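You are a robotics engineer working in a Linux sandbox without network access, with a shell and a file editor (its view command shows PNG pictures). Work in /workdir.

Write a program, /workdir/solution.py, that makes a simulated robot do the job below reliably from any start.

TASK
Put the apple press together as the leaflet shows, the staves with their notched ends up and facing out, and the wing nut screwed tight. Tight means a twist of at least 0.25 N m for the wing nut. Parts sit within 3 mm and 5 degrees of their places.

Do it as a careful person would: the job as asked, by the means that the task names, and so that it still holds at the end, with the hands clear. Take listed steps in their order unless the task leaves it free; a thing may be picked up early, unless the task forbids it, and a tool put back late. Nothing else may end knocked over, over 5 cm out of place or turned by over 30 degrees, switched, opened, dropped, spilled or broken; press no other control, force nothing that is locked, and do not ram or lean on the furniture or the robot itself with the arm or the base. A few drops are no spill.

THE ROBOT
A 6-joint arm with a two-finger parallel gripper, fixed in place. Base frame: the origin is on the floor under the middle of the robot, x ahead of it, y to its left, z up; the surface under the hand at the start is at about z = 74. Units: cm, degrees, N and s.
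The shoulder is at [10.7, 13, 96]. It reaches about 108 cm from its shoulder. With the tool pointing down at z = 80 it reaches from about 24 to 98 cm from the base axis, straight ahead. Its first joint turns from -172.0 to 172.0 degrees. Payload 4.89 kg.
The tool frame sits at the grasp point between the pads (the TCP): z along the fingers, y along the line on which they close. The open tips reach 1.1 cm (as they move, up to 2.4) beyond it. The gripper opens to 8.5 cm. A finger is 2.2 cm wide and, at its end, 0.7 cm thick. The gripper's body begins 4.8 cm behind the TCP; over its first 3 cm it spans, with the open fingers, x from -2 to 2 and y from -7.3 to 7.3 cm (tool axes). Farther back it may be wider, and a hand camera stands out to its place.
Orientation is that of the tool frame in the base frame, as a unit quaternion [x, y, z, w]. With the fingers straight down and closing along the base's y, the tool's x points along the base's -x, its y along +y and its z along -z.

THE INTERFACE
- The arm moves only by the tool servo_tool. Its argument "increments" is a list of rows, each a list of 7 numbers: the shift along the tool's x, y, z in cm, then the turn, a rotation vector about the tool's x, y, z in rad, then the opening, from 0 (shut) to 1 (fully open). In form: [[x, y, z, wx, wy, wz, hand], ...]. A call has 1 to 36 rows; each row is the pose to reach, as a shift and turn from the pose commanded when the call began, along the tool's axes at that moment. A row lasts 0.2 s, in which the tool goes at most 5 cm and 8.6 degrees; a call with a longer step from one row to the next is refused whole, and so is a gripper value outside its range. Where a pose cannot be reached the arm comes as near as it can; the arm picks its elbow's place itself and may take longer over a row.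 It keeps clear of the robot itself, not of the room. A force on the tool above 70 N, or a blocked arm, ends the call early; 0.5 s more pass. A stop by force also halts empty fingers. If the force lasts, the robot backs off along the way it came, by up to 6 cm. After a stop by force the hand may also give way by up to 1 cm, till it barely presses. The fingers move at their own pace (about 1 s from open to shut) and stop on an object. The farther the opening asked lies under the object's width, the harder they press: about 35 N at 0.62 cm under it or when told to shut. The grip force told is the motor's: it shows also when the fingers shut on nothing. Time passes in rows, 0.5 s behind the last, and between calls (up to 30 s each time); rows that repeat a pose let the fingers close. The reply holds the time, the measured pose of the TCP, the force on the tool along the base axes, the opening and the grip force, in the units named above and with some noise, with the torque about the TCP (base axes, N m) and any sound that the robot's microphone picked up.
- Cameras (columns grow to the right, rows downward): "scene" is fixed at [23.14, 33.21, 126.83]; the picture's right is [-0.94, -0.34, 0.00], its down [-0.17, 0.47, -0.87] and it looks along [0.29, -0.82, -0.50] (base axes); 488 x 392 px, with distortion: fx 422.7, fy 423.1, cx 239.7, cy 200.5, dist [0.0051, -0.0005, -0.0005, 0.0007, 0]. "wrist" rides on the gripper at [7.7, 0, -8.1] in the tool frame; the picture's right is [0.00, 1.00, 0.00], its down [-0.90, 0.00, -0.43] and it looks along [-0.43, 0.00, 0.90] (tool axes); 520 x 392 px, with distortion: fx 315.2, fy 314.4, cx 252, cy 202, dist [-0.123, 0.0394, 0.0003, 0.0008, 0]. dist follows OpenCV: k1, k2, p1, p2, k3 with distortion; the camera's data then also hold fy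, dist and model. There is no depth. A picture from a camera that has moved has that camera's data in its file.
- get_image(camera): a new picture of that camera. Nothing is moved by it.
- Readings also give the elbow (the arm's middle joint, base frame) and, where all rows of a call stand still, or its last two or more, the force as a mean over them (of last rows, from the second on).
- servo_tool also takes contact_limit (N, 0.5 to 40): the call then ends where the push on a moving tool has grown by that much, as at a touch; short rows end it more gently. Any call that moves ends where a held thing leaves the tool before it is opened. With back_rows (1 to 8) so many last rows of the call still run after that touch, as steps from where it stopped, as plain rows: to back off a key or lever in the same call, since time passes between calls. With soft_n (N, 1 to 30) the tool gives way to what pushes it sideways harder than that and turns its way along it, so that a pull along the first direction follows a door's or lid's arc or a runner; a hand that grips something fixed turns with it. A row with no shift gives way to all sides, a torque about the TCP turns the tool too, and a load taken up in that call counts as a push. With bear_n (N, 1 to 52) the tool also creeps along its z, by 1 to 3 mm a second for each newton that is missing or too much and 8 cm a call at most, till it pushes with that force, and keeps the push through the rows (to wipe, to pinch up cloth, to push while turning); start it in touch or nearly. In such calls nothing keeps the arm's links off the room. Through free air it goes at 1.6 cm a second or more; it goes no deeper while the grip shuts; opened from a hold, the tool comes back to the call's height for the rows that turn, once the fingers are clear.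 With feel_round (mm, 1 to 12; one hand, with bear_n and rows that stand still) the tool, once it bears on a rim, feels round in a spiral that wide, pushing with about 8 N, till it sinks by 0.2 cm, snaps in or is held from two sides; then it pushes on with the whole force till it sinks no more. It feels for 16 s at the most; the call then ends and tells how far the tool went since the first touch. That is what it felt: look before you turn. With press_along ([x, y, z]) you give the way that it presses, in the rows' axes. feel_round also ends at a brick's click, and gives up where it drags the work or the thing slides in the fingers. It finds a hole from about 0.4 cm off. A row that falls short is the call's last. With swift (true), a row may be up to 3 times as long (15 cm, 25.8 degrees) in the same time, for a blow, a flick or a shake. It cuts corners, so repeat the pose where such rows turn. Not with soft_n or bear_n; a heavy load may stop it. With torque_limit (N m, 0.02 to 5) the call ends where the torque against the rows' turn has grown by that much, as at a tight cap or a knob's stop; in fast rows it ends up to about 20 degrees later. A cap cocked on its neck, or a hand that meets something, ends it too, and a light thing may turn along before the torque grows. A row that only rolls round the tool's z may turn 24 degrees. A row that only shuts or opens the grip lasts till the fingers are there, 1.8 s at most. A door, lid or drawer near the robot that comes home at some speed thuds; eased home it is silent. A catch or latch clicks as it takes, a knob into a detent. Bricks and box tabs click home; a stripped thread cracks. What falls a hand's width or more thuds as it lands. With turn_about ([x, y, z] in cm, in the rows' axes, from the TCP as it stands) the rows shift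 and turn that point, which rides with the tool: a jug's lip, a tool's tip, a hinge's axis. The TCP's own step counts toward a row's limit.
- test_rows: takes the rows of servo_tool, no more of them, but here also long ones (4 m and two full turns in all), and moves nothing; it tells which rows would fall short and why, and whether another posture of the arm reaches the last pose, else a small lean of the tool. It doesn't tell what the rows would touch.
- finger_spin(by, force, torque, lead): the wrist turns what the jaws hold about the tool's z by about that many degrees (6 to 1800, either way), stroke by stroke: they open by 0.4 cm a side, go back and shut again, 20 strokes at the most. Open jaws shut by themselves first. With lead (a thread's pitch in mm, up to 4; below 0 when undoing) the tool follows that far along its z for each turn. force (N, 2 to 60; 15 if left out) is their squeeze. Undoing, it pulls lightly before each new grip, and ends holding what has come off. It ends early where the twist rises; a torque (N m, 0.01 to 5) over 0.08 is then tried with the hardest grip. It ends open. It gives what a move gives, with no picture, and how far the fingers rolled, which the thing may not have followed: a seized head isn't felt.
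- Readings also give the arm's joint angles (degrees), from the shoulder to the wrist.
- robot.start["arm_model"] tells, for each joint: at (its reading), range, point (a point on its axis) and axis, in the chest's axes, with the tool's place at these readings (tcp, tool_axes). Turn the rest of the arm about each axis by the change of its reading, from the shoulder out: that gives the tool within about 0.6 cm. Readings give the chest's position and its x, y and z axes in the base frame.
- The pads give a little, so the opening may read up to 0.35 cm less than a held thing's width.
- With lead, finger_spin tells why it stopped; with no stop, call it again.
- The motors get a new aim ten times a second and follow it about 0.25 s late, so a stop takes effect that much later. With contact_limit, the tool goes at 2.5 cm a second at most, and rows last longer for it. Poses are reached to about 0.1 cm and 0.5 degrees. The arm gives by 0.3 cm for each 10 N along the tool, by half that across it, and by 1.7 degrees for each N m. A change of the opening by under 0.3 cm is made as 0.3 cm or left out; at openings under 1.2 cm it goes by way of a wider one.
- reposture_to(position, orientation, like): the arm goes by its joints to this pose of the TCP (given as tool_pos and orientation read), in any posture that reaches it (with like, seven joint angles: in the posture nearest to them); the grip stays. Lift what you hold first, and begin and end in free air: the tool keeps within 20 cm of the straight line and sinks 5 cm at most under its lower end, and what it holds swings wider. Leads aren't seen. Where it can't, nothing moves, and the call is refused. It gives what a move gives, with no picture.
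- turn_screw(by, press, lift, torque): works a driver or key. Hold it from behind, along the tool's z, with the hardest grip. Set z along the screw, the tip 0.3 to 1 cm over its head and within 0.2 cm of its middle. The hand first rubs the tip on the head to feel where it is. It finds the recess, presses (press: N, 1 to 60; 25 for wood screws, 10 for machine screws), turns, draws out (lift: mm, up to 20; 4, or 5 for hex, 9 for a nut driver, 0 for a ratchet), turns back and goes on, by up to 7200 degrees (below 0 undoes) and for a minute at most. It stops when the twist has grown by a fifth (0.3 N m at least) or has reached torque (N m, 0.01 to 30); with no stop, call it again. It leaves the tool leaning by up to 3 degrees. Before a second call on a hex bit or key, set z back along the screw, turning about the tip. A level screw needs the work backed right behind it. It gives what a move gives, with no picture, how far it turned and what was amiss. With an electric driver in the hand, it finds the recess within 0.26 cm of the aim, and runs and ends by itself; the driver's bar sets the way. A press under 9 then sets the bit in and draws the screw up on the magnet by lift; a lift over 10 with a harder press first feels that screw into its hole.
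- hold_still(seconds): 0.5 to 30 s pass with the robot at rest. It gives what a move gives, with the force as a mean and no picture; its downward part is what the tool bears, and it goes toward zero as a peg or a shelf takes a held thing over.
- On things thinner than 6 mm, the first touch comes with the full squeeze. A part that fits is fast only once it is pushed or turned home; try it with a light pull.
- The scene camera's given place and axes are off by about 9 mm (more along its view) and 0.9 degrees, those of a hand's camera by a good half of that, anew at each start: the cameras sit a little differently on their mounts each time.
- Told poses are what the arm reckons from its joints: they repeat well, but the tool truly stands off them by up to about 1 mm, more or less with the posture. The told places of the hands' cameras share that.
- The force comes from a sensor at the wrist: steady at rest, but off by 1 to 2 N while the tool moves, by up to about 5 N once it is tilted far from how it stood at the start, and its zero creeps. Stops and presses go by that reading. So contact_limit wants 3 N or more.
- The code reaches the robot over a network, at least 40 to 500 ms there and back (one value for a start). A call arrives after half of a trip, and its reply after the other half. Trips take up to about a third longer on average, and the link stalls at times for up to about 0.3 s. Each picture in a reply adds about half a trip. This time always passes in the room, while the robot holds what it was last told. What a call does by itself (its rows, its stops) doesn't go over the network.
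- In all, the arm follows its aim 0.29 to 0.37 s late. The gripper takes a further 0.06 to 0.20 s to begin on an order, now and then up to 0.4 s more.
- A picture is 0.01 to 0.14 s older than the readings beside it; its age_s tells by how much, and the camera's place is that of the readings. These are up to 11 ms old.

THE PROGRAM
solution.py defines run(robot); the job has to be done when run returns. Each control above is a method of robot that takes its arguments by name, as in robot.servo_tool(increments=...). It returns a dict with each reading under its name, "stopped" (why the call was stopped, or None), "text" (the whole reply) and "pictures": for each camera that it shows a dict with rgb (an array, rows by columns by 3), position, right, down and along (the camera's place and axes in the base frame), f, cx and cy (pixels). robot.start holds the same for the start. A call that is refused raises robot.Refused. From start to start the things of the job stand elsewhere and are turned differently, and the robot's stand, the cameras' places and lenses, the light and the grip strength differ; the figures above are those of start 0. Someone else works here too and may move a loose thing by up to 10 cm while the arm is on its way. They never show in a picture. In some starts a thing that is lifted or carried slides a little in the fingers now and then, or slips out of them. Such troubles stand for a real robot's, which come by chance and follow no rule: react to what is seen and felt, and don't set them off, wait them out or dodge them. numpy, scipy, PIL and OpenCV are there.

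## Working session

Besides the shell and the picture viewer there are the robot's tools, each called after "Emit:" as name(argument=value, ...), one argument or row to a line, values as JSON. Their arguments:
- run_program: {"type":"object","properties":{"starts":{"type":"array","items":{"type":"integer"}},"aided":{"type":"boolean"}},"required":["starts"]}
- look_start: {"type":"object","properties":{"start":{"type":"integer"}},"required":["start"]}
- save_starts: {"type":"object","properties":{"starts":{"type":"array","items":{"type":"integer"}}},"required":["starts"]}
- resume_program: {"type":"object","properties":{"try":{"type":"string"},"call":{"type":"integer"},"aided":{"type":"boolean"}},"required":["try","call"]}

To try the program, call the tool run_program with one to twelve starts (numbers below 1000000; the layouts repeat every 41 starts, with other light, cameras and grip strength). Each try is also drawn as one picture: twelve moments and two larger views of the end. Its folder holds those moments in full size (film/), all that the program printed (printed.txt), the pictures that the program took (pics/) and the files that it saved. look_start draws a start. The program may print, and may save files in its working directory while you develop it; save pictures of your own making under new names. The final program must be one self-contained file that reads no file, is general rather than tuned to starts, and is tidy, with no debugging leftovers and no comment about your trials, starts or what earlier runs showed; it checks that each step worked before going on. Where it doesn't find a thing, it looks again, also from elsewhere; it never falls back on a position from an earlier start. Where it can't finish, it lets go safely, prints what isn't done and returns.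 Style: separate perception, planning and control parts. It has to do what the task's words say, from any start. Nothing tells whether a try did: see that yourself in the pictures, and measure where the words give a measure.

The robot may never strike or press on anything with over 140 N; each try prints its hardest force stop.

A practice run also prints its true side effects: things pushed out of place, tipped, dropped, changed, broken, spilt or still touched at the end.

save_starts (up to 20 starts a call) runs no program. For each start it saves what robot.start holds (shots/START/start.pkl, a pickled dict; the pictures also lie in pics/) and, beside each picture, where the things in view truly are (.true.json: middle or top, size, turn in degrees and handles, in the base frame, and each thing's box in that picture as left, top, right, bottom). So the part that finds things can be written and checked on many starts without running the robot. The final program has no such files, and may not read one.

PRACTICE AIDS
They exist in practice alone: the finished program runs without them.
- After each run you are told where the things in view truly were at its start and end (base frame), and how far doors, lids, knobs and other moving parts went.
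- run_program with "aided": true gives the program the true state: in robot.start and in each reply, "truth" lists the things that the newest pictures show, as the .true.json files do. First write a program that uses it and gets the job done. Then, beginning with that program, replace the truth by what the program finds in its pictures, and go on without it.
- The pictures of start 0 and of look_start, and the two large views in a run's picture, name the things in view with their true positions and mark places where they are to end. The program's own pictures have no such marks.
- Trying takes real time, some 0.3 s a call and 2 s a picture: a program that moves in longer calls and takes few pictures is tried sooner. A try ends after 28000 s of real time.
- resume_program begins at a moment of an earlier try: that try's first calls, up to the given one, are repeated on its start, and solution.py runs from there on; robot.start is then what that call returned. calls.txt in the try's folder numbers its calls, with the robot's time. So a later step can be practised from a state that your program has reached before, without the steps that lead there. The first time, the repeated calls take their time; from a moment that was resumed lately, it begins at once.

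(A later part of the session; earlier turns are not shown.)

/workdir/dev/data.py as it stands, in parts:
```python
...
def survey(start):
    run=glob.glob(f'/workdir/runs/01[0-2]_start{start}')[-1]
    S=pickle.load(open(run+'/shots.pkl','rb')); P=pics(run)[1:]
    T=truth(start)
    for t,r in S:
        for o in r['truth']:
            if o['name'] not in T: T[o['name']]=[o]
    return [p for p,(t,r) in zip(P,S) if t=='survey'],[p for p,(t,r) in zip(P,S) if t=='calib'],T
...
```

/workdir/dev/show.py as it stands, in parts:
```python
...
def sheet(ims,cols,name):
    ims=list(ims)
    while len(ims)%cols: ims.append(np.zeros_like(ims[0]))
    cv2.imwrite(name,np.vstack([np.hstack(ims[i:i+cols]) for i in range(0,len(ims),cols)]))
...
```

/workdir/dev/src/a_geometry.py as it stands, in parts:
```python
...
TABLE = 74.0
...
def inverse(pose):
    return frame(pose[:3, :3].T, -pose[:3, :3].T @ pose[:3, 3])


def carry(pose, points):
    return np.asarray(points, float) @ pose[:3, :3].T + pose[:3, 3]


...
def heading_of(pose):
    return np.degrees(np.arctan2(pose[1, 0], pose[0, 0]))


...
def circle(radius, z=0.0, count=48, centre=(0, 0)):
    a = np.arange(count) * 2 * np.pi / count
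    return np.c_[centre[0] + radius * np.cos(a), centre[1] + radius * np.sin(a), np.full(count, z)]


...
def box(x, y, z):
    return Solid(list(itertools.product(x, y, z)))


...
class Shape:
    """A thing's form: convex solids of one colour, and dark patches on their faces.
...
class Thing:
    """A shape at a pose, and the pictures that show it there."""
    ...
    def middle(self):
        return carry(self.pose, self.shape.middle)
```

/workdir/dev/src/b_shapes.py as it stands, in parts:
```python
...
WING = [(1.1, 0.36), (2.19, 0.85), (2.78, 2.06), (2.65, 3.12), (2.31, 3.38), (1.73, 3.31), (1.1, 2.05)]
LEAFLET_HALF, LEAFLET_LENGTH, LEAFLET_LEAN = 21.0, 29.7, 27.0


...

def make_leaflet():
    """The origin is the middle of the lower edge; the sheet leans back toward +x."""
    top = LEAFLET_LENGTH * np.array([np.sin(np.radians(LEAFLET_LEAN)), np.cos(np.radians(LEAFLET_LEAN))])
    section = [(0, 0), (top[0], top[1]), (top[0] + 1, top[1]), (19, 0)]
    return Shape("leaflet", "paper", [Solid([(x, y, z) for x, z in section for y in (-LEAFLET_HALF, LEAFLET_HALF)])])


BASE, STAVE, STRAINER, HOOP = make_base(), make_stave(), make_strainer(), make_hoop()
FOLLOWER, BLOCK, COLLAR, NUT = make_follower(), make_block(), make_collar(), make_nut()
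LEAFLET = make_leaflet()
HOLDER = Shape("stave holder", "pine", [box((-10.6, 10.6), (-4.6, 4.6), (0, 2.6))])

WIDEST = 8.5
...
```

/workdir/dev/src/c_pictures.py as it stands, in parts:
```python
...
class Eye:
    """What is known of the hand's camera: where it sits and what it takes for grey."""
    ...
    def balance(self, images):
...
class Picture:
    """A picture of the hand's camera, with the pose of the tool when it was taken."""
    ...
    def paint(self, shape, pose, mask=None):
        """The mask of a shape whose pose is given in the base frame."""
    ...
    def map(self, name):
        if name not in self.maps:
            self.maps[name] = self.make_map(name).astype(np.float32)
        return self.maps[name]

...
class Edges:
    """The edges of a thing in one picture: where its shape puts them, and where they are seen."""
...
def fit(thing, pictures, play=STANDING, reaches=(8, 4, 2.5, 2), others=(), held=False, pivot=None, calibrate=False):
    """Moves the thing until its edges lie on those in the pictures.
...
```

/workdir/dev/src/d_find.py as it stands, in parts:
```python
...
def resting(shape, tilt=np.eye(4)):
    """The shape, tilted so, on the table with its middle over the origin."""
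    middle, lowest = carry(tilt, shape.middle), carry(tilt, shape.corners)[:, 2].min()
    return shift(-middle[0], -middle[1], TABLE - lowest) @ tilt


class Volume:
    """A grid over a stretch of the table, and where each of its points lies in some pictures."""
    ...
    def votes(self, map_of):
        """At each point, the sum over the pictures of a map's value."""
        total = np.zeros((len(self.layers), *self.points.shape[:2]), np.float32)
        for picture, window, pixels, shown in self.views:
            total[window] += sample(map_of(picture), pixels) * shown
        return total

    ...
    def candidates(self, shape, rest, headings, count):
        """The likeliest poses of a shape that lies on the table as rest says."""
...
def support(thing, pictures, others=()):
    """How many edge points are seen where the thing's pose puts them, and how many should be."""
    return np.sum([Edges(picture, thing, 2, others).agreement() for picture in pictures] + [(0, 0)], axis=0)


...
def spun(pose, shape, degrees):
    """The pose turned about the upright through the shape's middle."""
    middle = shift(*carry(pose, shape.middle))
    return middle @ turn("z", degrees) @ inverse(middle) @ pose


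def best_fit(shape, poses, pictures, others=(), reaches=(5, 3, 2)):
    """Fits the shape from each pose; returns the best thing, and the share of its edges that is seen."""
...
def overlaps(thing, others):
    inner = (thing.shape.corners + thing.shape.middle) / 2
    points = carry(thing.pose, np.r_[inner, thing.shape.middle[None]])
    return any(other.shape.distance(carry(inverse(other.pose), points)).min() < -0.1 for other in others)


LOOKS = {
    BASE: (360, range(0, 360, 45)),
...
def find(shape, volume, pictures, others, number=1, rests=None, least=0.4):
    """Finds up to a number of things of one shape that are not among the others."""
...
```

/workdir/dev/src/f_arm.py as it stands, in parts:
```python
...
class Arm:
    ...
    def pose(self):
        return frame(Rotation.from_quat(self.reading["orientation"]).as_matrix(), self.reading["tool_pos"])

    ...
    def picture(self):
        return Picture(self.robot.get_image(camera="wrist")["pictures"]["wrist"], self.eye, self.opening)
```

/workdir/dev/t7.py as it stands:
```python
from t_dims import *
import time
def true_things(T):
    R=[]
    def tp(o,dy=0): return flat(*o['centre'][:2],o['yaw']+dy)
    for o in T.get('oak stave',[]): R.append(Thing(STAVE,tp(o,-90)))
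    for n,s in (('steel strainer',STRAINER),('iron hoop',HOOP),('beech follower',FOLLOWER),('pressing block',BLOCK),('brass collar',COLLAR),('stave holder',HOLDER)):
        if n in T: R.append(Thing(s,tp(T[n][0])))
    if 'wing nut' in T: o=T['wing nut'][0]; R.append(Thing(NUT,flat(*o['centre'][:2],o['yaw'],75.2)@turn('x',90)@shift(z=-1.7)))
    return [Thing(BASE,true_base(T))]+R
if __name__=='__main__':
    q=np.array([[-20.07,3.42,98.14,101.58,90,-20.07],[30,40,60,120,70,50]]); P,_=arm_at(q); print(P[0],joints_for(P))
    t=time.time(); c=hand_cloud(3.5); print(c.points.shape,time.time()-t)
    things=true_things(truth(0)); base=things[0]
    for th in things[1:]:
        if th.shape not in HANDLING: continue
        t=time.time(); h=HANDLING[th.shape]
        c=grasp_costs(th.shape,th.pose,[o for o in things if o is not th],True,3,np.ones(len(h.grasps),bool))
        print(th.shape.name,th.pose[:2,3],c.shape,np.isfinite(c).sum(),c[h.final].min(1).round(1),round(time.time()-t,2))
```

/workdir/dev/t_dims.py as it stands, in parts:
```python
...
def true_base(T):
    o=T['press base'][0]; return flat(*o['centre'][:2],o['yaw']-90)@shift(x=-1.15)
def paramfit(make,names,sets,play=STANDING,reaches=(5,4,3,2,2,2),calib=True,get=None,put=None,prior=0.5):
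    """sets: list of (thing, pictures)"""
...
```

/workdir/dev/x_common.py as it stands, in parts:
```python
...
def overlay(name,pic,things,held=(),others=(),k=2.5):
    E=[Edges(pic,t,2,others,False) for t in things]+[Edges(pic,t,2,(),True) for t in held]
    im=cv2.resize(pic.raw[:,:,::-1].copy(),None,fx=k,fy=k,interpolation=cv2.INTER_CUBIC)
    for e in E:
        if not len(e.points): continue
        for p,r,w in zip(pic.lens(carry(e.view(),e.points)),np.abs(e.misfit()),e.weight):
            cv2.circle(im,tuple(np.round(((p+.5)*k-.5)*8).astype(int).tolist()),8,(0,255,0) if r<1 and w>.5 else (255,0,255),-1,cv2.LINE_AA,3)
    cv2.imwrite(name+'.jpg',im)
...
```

View /workdir/v/a.png

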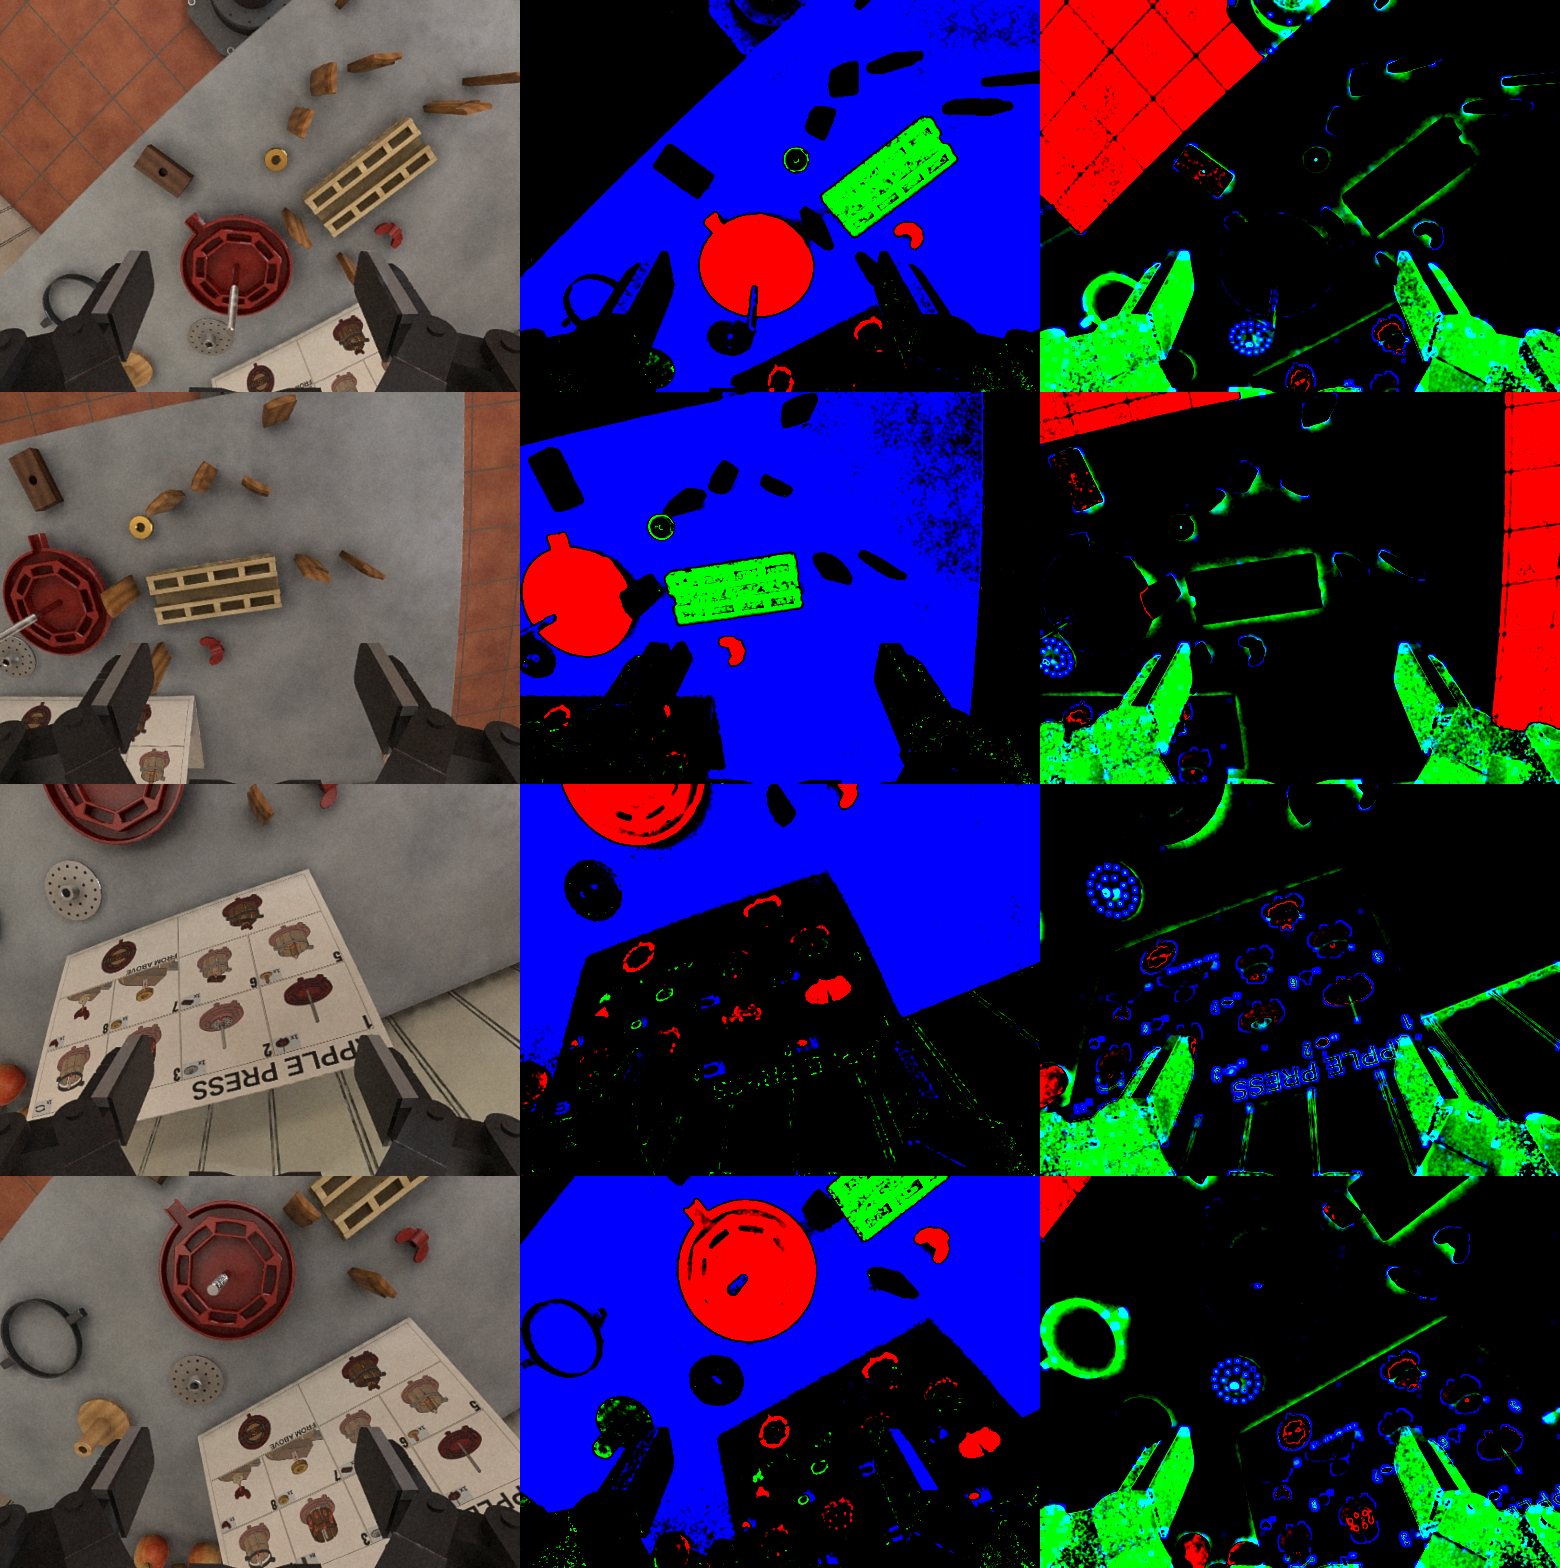

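```bash
cd /workdir/dev; python3 - <<'EOF'
s=open('src/b_shapes.py').read()
s=s.replace('''HOLDER = Shape("stave holder", "pine", [box((-10.6, 10.6), (-4.6, 4.6), (0, 2.6))])
''','''HOLDER = make_holder()
''').replace('''def make_leaflet():''','''def make_holder():
    plate = box((-HOLDER_LONG, HOLDER_LONG), (-HOLDER_WIDE, HOLDER_WIDE), (0, HOLDER_PLATE))
    rails = [box((-RAIL_LONG, RAIL_LONG), (side * RAIL_INNER, side * RAIL_OUTER), (0, RAIL_TOP)) for side in (1, -1)]
    return Shape("stave holder", "pine", [plate] + rails)


def make_leaflet():''').replace('''LEAFLET_HALF, LEAFLET_LENGTH, LEAFLET_LEAN = 21.0, 29.7, 27.0
''','''HOLDER_LONG, HOLDER_WIDE, HOLDER_PLATE = 10.6, 4.6, 0.6
RAIL_LONG, RAIL_INNER, RAIL_OUTER, RAIL_TOP = 10.3, 1.3, 4.2, 2.6
LEAFLET_HALF, LEAFLET_RIDGE, LEAFLET_TOP, LEAFLET_DEPTH = 21.0, 13.5, 26.5, 19.3
''').replace('''    top = LEAFLET_LENGTH * np.array([np.sin(np.radians(LEAFLET_LEAN)), np.cos(np.radians(LEAFLET_LEAN))])
    section = [(0, 0), (top[0], top[1]), (top[0] + 1, top[1]), (19, 0)]
''','''    section = [(0, 0), (LEAFLET_RIDGE, LEAFLET_TOP), (LEAFLET_DEPTH, 0)]
''')
open('src/b_shapes.py','w').write(s)
EOF
cat > t10.py <<'EOF'
from t7 import *
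import pickle,os
def calibrated(s):
    P,C,T=survey(s); eye=Eye(); eye.balance([p['rgb'] for p in P]); P=[Picture(c,eye,8.5) for c in C+P]
    b=Thing(BASE,true_base(T)); fit(b,P,reaches=(12,8,5,3,2,2),calibrate=True); return P,T,b
if __name__=='__main__':
  H=[];L=[]
  for s in STARTS[:8]:
    P,T,b=calibrated(s); TT=true_things(T)
    h=[t for t in TT if t.shape is HOLDER][0]; H.append((h,P))
    c=b.pose[:2,3]; V=Volume(P,c-50,c+50,cell=1.0); l=find(LEAFLET,V,P,[],least=0)[0]; L.append((l,P)); print(s,support(l,P),(inverse(l.pose)@b.pose)[:2,3],heading_of(l.pose),heading_of(h.pose))
  paramfit('make_holder','HOLDER_LONG HOLDER_WIDE HOLDER_PLATE RAIL_LONG RAIL_INNER RAIL_OUTER RAIL_TOP'.split(),H,calib=False,reaches=(4,3,2,2))
  paramfit('make_leaflet','LEAFLET_HALF LEAFLET_RIDGE LEAFLET_TOP LEAFLET_DEPTH'.split(),L,calib=False,reaches=(6,4,3,2,2),prior=2)
  h,P=H[4]; l,_=L[4]
  sheet([overlay(g,P[4],[h],k=4),overlay(g,P[8],[l],k=4),overlay(g,P[7],[l],k=4)],3,'/workdir/v/a.png')
EOF
python3 t10.py
```

```text
3 [124.046 986.   ] [54.426 -2.302] 179.37386864582376 -89.99999999999999
5 [536.408 841.   ] [40.905  1.197] 126.62481523829135 -135.0
12 [698.874 765.   ] [-19.577  -9.566] -5.9464315412216315 -89.99999999999999
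14 [472.063 924.   ] [42.498 -3.255] -85.6372713315145 0.0
15 [ 770.259 1564.   ] [40.411 -0.506] -141.46906472759338 -45.00000000000001
21 [546.07 753.  ] [-24.414   4.729] 4.543151002573854 -89.99999999999999
24 [155.848 964.   ] [-16.402  39.719] 171.93881903120229 0.0
28 [555.838 730.   ] [-36.409   2.87 ] -87.95446495154926 -180.0
0.545 [10.585  4.528  0.714 10.457  1.268  4.2    2.527]
0.765 [10.583  4.512  0.666 10.509  1.239  4.208  2.503]
0.805 [10.586  4.511  0.604 10.525  1.215  4.216  2.495]
0.801 [10.587  4.51   0.548 10.536  1.199  4.223  2.489]
HOLDER_LONG=10.587±0.006, HOLDER_WIDE=4.510±0.005, HOLDER_PLATE=0.548±0.042, RAIL_LONG=10.536±0.007, RAIL_INNER=1.199±0.019, RAIL_OUTER=4.223±0.007, RAIL_TOP=2.489±0.012
0.51 [20.963 13.434 26.68  18.86 ]
0.55 [20.97  13.524 26.604 18.791]
0.574 [20.977 13.557 26.571 18.796]
0.599 [20.981 13.562 26.539 18.828]
0.6 [20.984 13.571 26.517 18.852]
LEAFLET_HALF=20.984±0.008, LEAFLET_RIDGE=13.571±0.051, LEAFLET_TOP=26.517±0.055, LEAFLET_DEPTH=18.852±0.046
```

View /workdir/v/a.png

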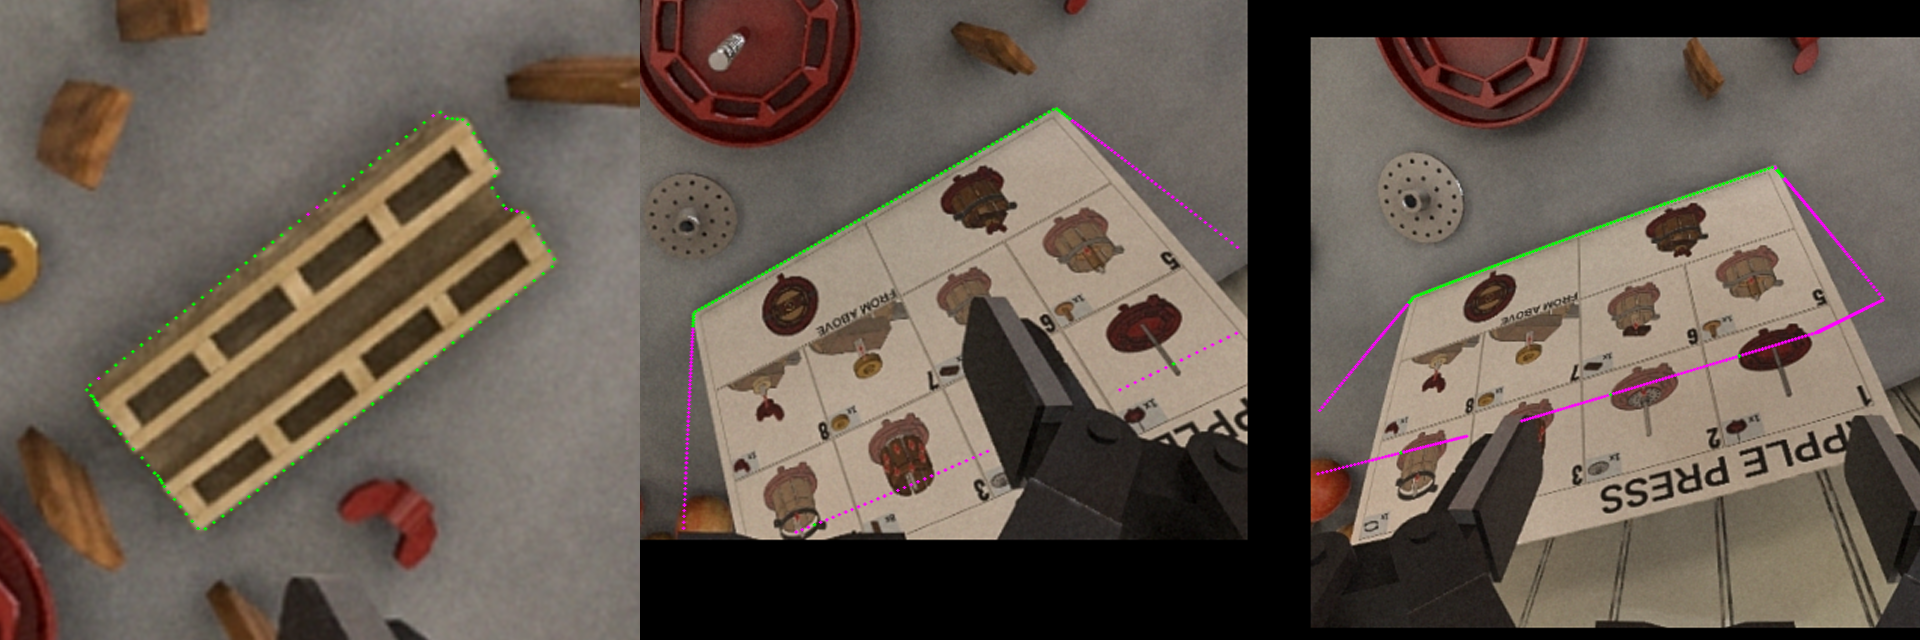

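```bash
cd /workdir/dev; python3 - <<'EOF'
s=open('src/b_shapes.py').read()
s=s.replace("10.6, 4.6, 0.6\n","10.6, 4.52, 0.5\n").replace("10.3, 1.3, 4.2, 2.6","10.54, 1.2, 4.22, 2.5")
open('src/b_shapes.py','w').write(s)
s=open('src/d_find.py').read()
old=s[s.index("LOOKS = {"):]
new='''Look = namedtuple("Look", "headings spins reaches")
ROUND, TWOFOLD, ALL_WAYS = (0,), range(0, 180, 10), range(0, 360, 10)
LOOKS = {
    LEAFLET: Look(range(0, 360, 6), (0, 180), (25, 15, 8, 4, 2)),
    HOLDER: Look(TWOFOLD, (0,), (8, 5, 3, 2)),
    FOLLOWER: Look(ROUND, (0,), (6, 3, 2)),
    BLOCK: Look(TWOFOLD, (0,), (6, 3, 2)),
    HOOP: Look(TWOFOLD, (-10, 10), (6, 4, 3, 2)),
    STRAINER: Look(ROUND, (0, 11, 22, 33), (5, 3, 2)),
    COLLAR: Look(ROUND, (0,), (6, 3, 2)),
    NUT: Look(ALL_WAYS, (0, 180), (6, 3, 2)),
    STAVE: Look(TWOFOLD, (-15, 15, 165, 195), (6, 4, 3, 2)),
}


def find(shape, volume, pictures, others, number=1, rests=None, least=0.4):
    """Finds up to a number of things of one shape that are not among the others."""
    look, found = LOOKS[shape], []
    for rest in rests or [resting(shape)]:
        for pose in volume.candidates(shape, rest, look.headings, 2 * number + 3):
            if not overlaps(Thing(shape, pose), others):
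                poses = [spun(pose, shape, degrees) for degrees in look.spins]
                found.append(best_fit(shape, poses, pictures, others, look.reaches))
    kept = []
    for thing, share in sorted(found, key=lambda pair: -pair[1]):
        print('   cand',shape.name,thing.middle.round(1),round(share,2)) if DEBUG else 0
        if share > least and len(kept) < number and not overlaps(thing, [*others, *kept]):
            kept.append(thing)
    return kept
DEBUG=False
'''
s=s.replace(old,new)
open('src/d_find.py','w').write(s)
EOF
cat > t11.py <<'EOF'
from t10 import *
L=[];ims=[]
for s in STARTS:
    P,T,b=calibrated(s); g['DEBUG']=s in (3,24)
    c=b.pose[:2,3]; V=Volume(P,c-60,c+60,cell=1.0); l=find(LEAFLET,V,P,[b],least=0)[0]; L.append((l,P)); print(s,support(l,P),(inverse(l.pose)@b.pose)[:2,3],heading_of(l.pose))
    p=max(P,key=lambda p:len(Edges(p,l,2).points)); ims.append(overlay(g,p,[l],k=0.9,box=(0,0,520,392)))
sheet(ims,4,'/workdir/v/a.png')
paramfit('make_leaflet','LEAFLET_HALF LEAFLET_RIDGE LEAFLET_TOP LEAFLET_DEPTH'.split(),L,calib=False,reaches=(6,4,3,2,2),prior=2)
EOF
python3 t11.py
```

```text
   cand leaflet [ 85.7 -50.4  87.3] 0.65
   cand leaflet [ 93.5 -69.2  87.3] 0.22
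   cand leaflet [ 96.4 -45.4  87.3] 0.08
   cand leaflet [ 95.2 -59.1  87.3] 0.07
   cand leaflet [ 91.4 -54.4  87.3] 0.06
3 [580.337 841.   ] [-36.007   0.471] -3.0913063245912933
5 [613.254 764.   ] [-21.601  -1.275] -53.38225360150263
12 [699.193 765.   ] [-19.577  -9.567] -5.949248800342774
14 [667.254 907.   ] [-23.21    3.015] 94.47910952487639
15 [ 980.034 1344.   ] [-21.112   0.297] 38.51294828180434
21 [546.168 753.   ] [-24.411   4.732] 4.557216119423791
   cand leaflet [36.4 77.7 87.3] 0.5
   cand leaflet [49.3 87.5 87.3] 0.27
   cand leaflet [26.5 90.3 87.3] 0.22
   cand leaflet [39.2 88.7 87.3] 0.18
   cand leaflet [43.6 87.4 87.3] 0.07
24 [ 720.75 1401.  ] [-19.202 -13.661] 82.87445672814091
28 [555.838 730.   ] [-36.409   2.871] -87.95390066550286
32 [ 807.405 1400.   ] [-19.96    2.202] 44.32293978220856
33 [494.475 692.   ] [-39.929  -2.964] 44.80931479521828
37 [602.933 840.   ] [-26.927 -15.117] 43.292028296122254
39 [ 676.476 1305.   ] [-12.939  -8.873] -47.055702543763495
0.672 [21.044 13.955 26.032 17.09 ]
0.717 [21.064 14.125 25.881 17.246]
0.726 [21.072 14.202 25.821 17.361]
0.727 [21.073 14.233 25.803 17.45 ]
0.723 [21.075 14.256 25.789 17.554]
LEAFLET_HALF=21.075±0.005, LEAFLET_RIDGE=14.256±0.023, LEAFLET_TOP=25.789±0.026, LEAFLET_DEPTH=17.554±0.144
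```

View /workdir/v/a.png

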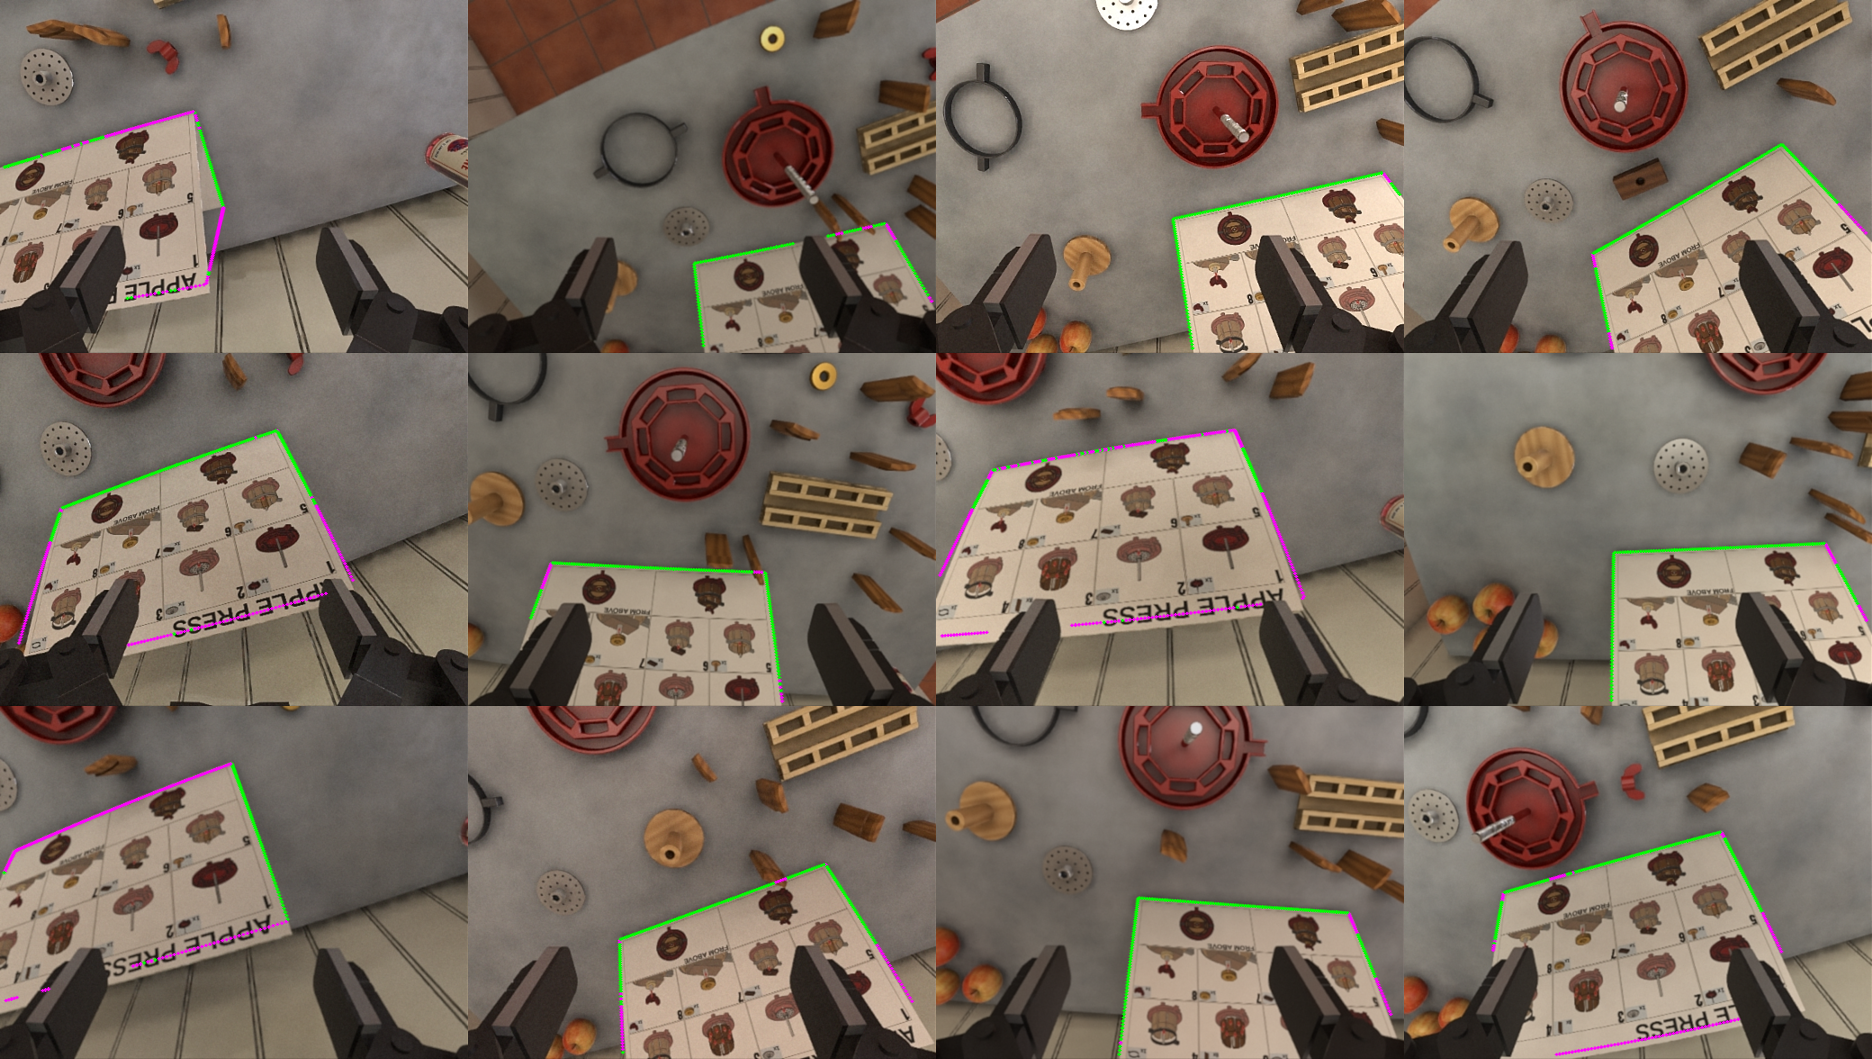

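```bash
cd /workdir/dev; sed -i 's/= 21.0, 13.5, 26.5, 19.3/= 21.05, 15.3, 27.6, 18.5/' src/b_shapes.py; python3 t11.py | tail -2
cat >> src/d_find.py <<'EOF'


class Clutter:
    """Whatever else stands about: the space that no picture shows as empty or as a known thing."""

    name, CELL = "clutter", 2.0

    def __init__(self, pictures, known):
        heights = np.arange(1.0, 40, self.CELL)
        volume = Volume(pictures, *AREA, layers=heights, cell=self.CELL)

        def unexplained(picture):
            mask = picture.map("empty").copy()
            for thing in known:
                picture.paint(thing.shape, thing.pose, mask)
            return 1 - cv2.dilate(cv2.blur(mask, (3, 3)), np.ones((7, 7), np.uint8))

        empty = volume.votes(lambda picture: cv2.erode(cv2.blur(picture.map("empty"), (5, 5)), np.ones((3, 3), np.uint8))) > 0.6
        foot = (volume.votes(unexplained)[0] > 0.6) & ~empty[0]
        foot = ndimage.binary_opening(foot, np.ones((2, 2)))
        self.filled = foot & ~np.logical_or.accumulate(empty, 0)
        self.bare = volume.votes(lambda picture: cv2.blur(picture.map("table"), (5, 5)))[0] > 0.6
        self.origin = np.array([TABLE + heights[0], *AREA[0]])
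        self.field = ndimage.distance_transform_edt(~self.filled) * self.CELL - self.CELL if foot.any() else np.full(empty.shape, 50.0)

    def distance(self, points):
        index = (points[..., [2, 0, 1]] - self.origin) / self.CELL
        above = np.maximum(index[..., 0] - len(self.field) + 1, 0) * self.CELL
        found = ndimage.map_coordinates(self.field, index.reshape(-1, 3).T, order=1, mode="nearest")
        return found.reshape(above.shape) + above


AREA = np.array([(-25.0, -125.0), (130.0, 125.0)])
EOF
cat > t12.py <<'EOF'
from t10 import *
ims=[]
for s in STARTS:
    P,T,b=calibrated(s); TT=true_things(T)
    c=b.pose[:2,3]; V=Volume(P,c-60,c+60,cell=1.0); l=find(LEAFLET,V,P,[b],least=0)[0]
    t=time.time(); C=Clutter(P,TT+[l]); print(s,round(time.time()-t,1),[round(float(C.distance(x.middle[None])[0])) for x in TT])
    h=C.filled.sum(0); im=np.dstack([C.bare*90,C.bare*90+np.where(h>0,255-h*12,0)*~C.bare,np.where(h>0,255,C.bare*90)]).astype(np.uint8)
    im=cv2.resize(im,None,fx=4,fy=4,interpolation=cv2.INTER_NEAREST)
    for x in TT+[l]:
        q=(carry(x.pose,x.shape.corners)[:,:2]-AREA[0])*2+2
        cv2.polylines(im,[cv2.convexHull(q[:,::-1].astype(np.int32))],True,(255,255,0),1)
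    cv2.circle(im,(252,64),6,(255,255,255),-1); ims.append(im[::-1,::-1])
sheet(ims,4,'/workdir/v/a.png')
EOF
python3 t12.py
```

```text
0.72 [21.077 15.065 27.191 18.337]
LEAFLET_HALF=21.077±0.005, LEAFLET_RIDGE=15.065±0.097, LEAFLET_TOP=27.191±0.172, LEAFLET_DEPTH=18.337±0.115
3 0.2 [34, 18, 20, 43, 25, 46, 32, 38, 15, 38, 24, 21, 25, 41, 39, 38]
5 0.2 [46, 30, 33, 39, 45, 48, 45, 37, 30, 39, 30, 20, 40, 29, 46, 46]
12 0.2 [55, 46, 46, 32, 34, 47, 37, 52, 39, 36, 21, 20, 35, 48, 46, 46]
14 0.2 [51, 21, 34, 30, 21, 35, 40, 25, 22, 35, 21, 30, 43, 39, 41, 33]
15 0.2 [50, 52, 38, 63, 57, 62, 40, 65, 43, 37, 19, 27, 44, 60, 48, 37]
21 0.2 [47, 48, 54, 31, 52, 28, 52, 36, 54, 39, 18, 34, 39, 48, 47, 57]
24 0.2 [45, 29, 8, 43, 41, 22, 20, 36, 15, 31, 22, 21, 31, 25, 30, 6]
28 0.2 [34, 44, 50, 40, 10, 52, 46, 39, 46, 41, 20, 33, 26, 38, 31, 17]
32 0.2 [54, 65, 51, 61, 51, 43, 38, 61, 61, 36, 17, 34, 54, 37, 48, 66]
33 0.2 [33, 38, 35, 41, 40, 47, 36, 45, 25, 40, 19, 49, 30, 46, 47, 43]
37 0.2 [40, 54, 42, 41, 39, 46, 41, 36, 52, 31, 17, 31, 35, 32, 51, 45]
39 0.2 [49, 35, 20, 22, 19, 34, 34, 29, 38, 56, 41, 69, 26, 26, 37, 44]
```

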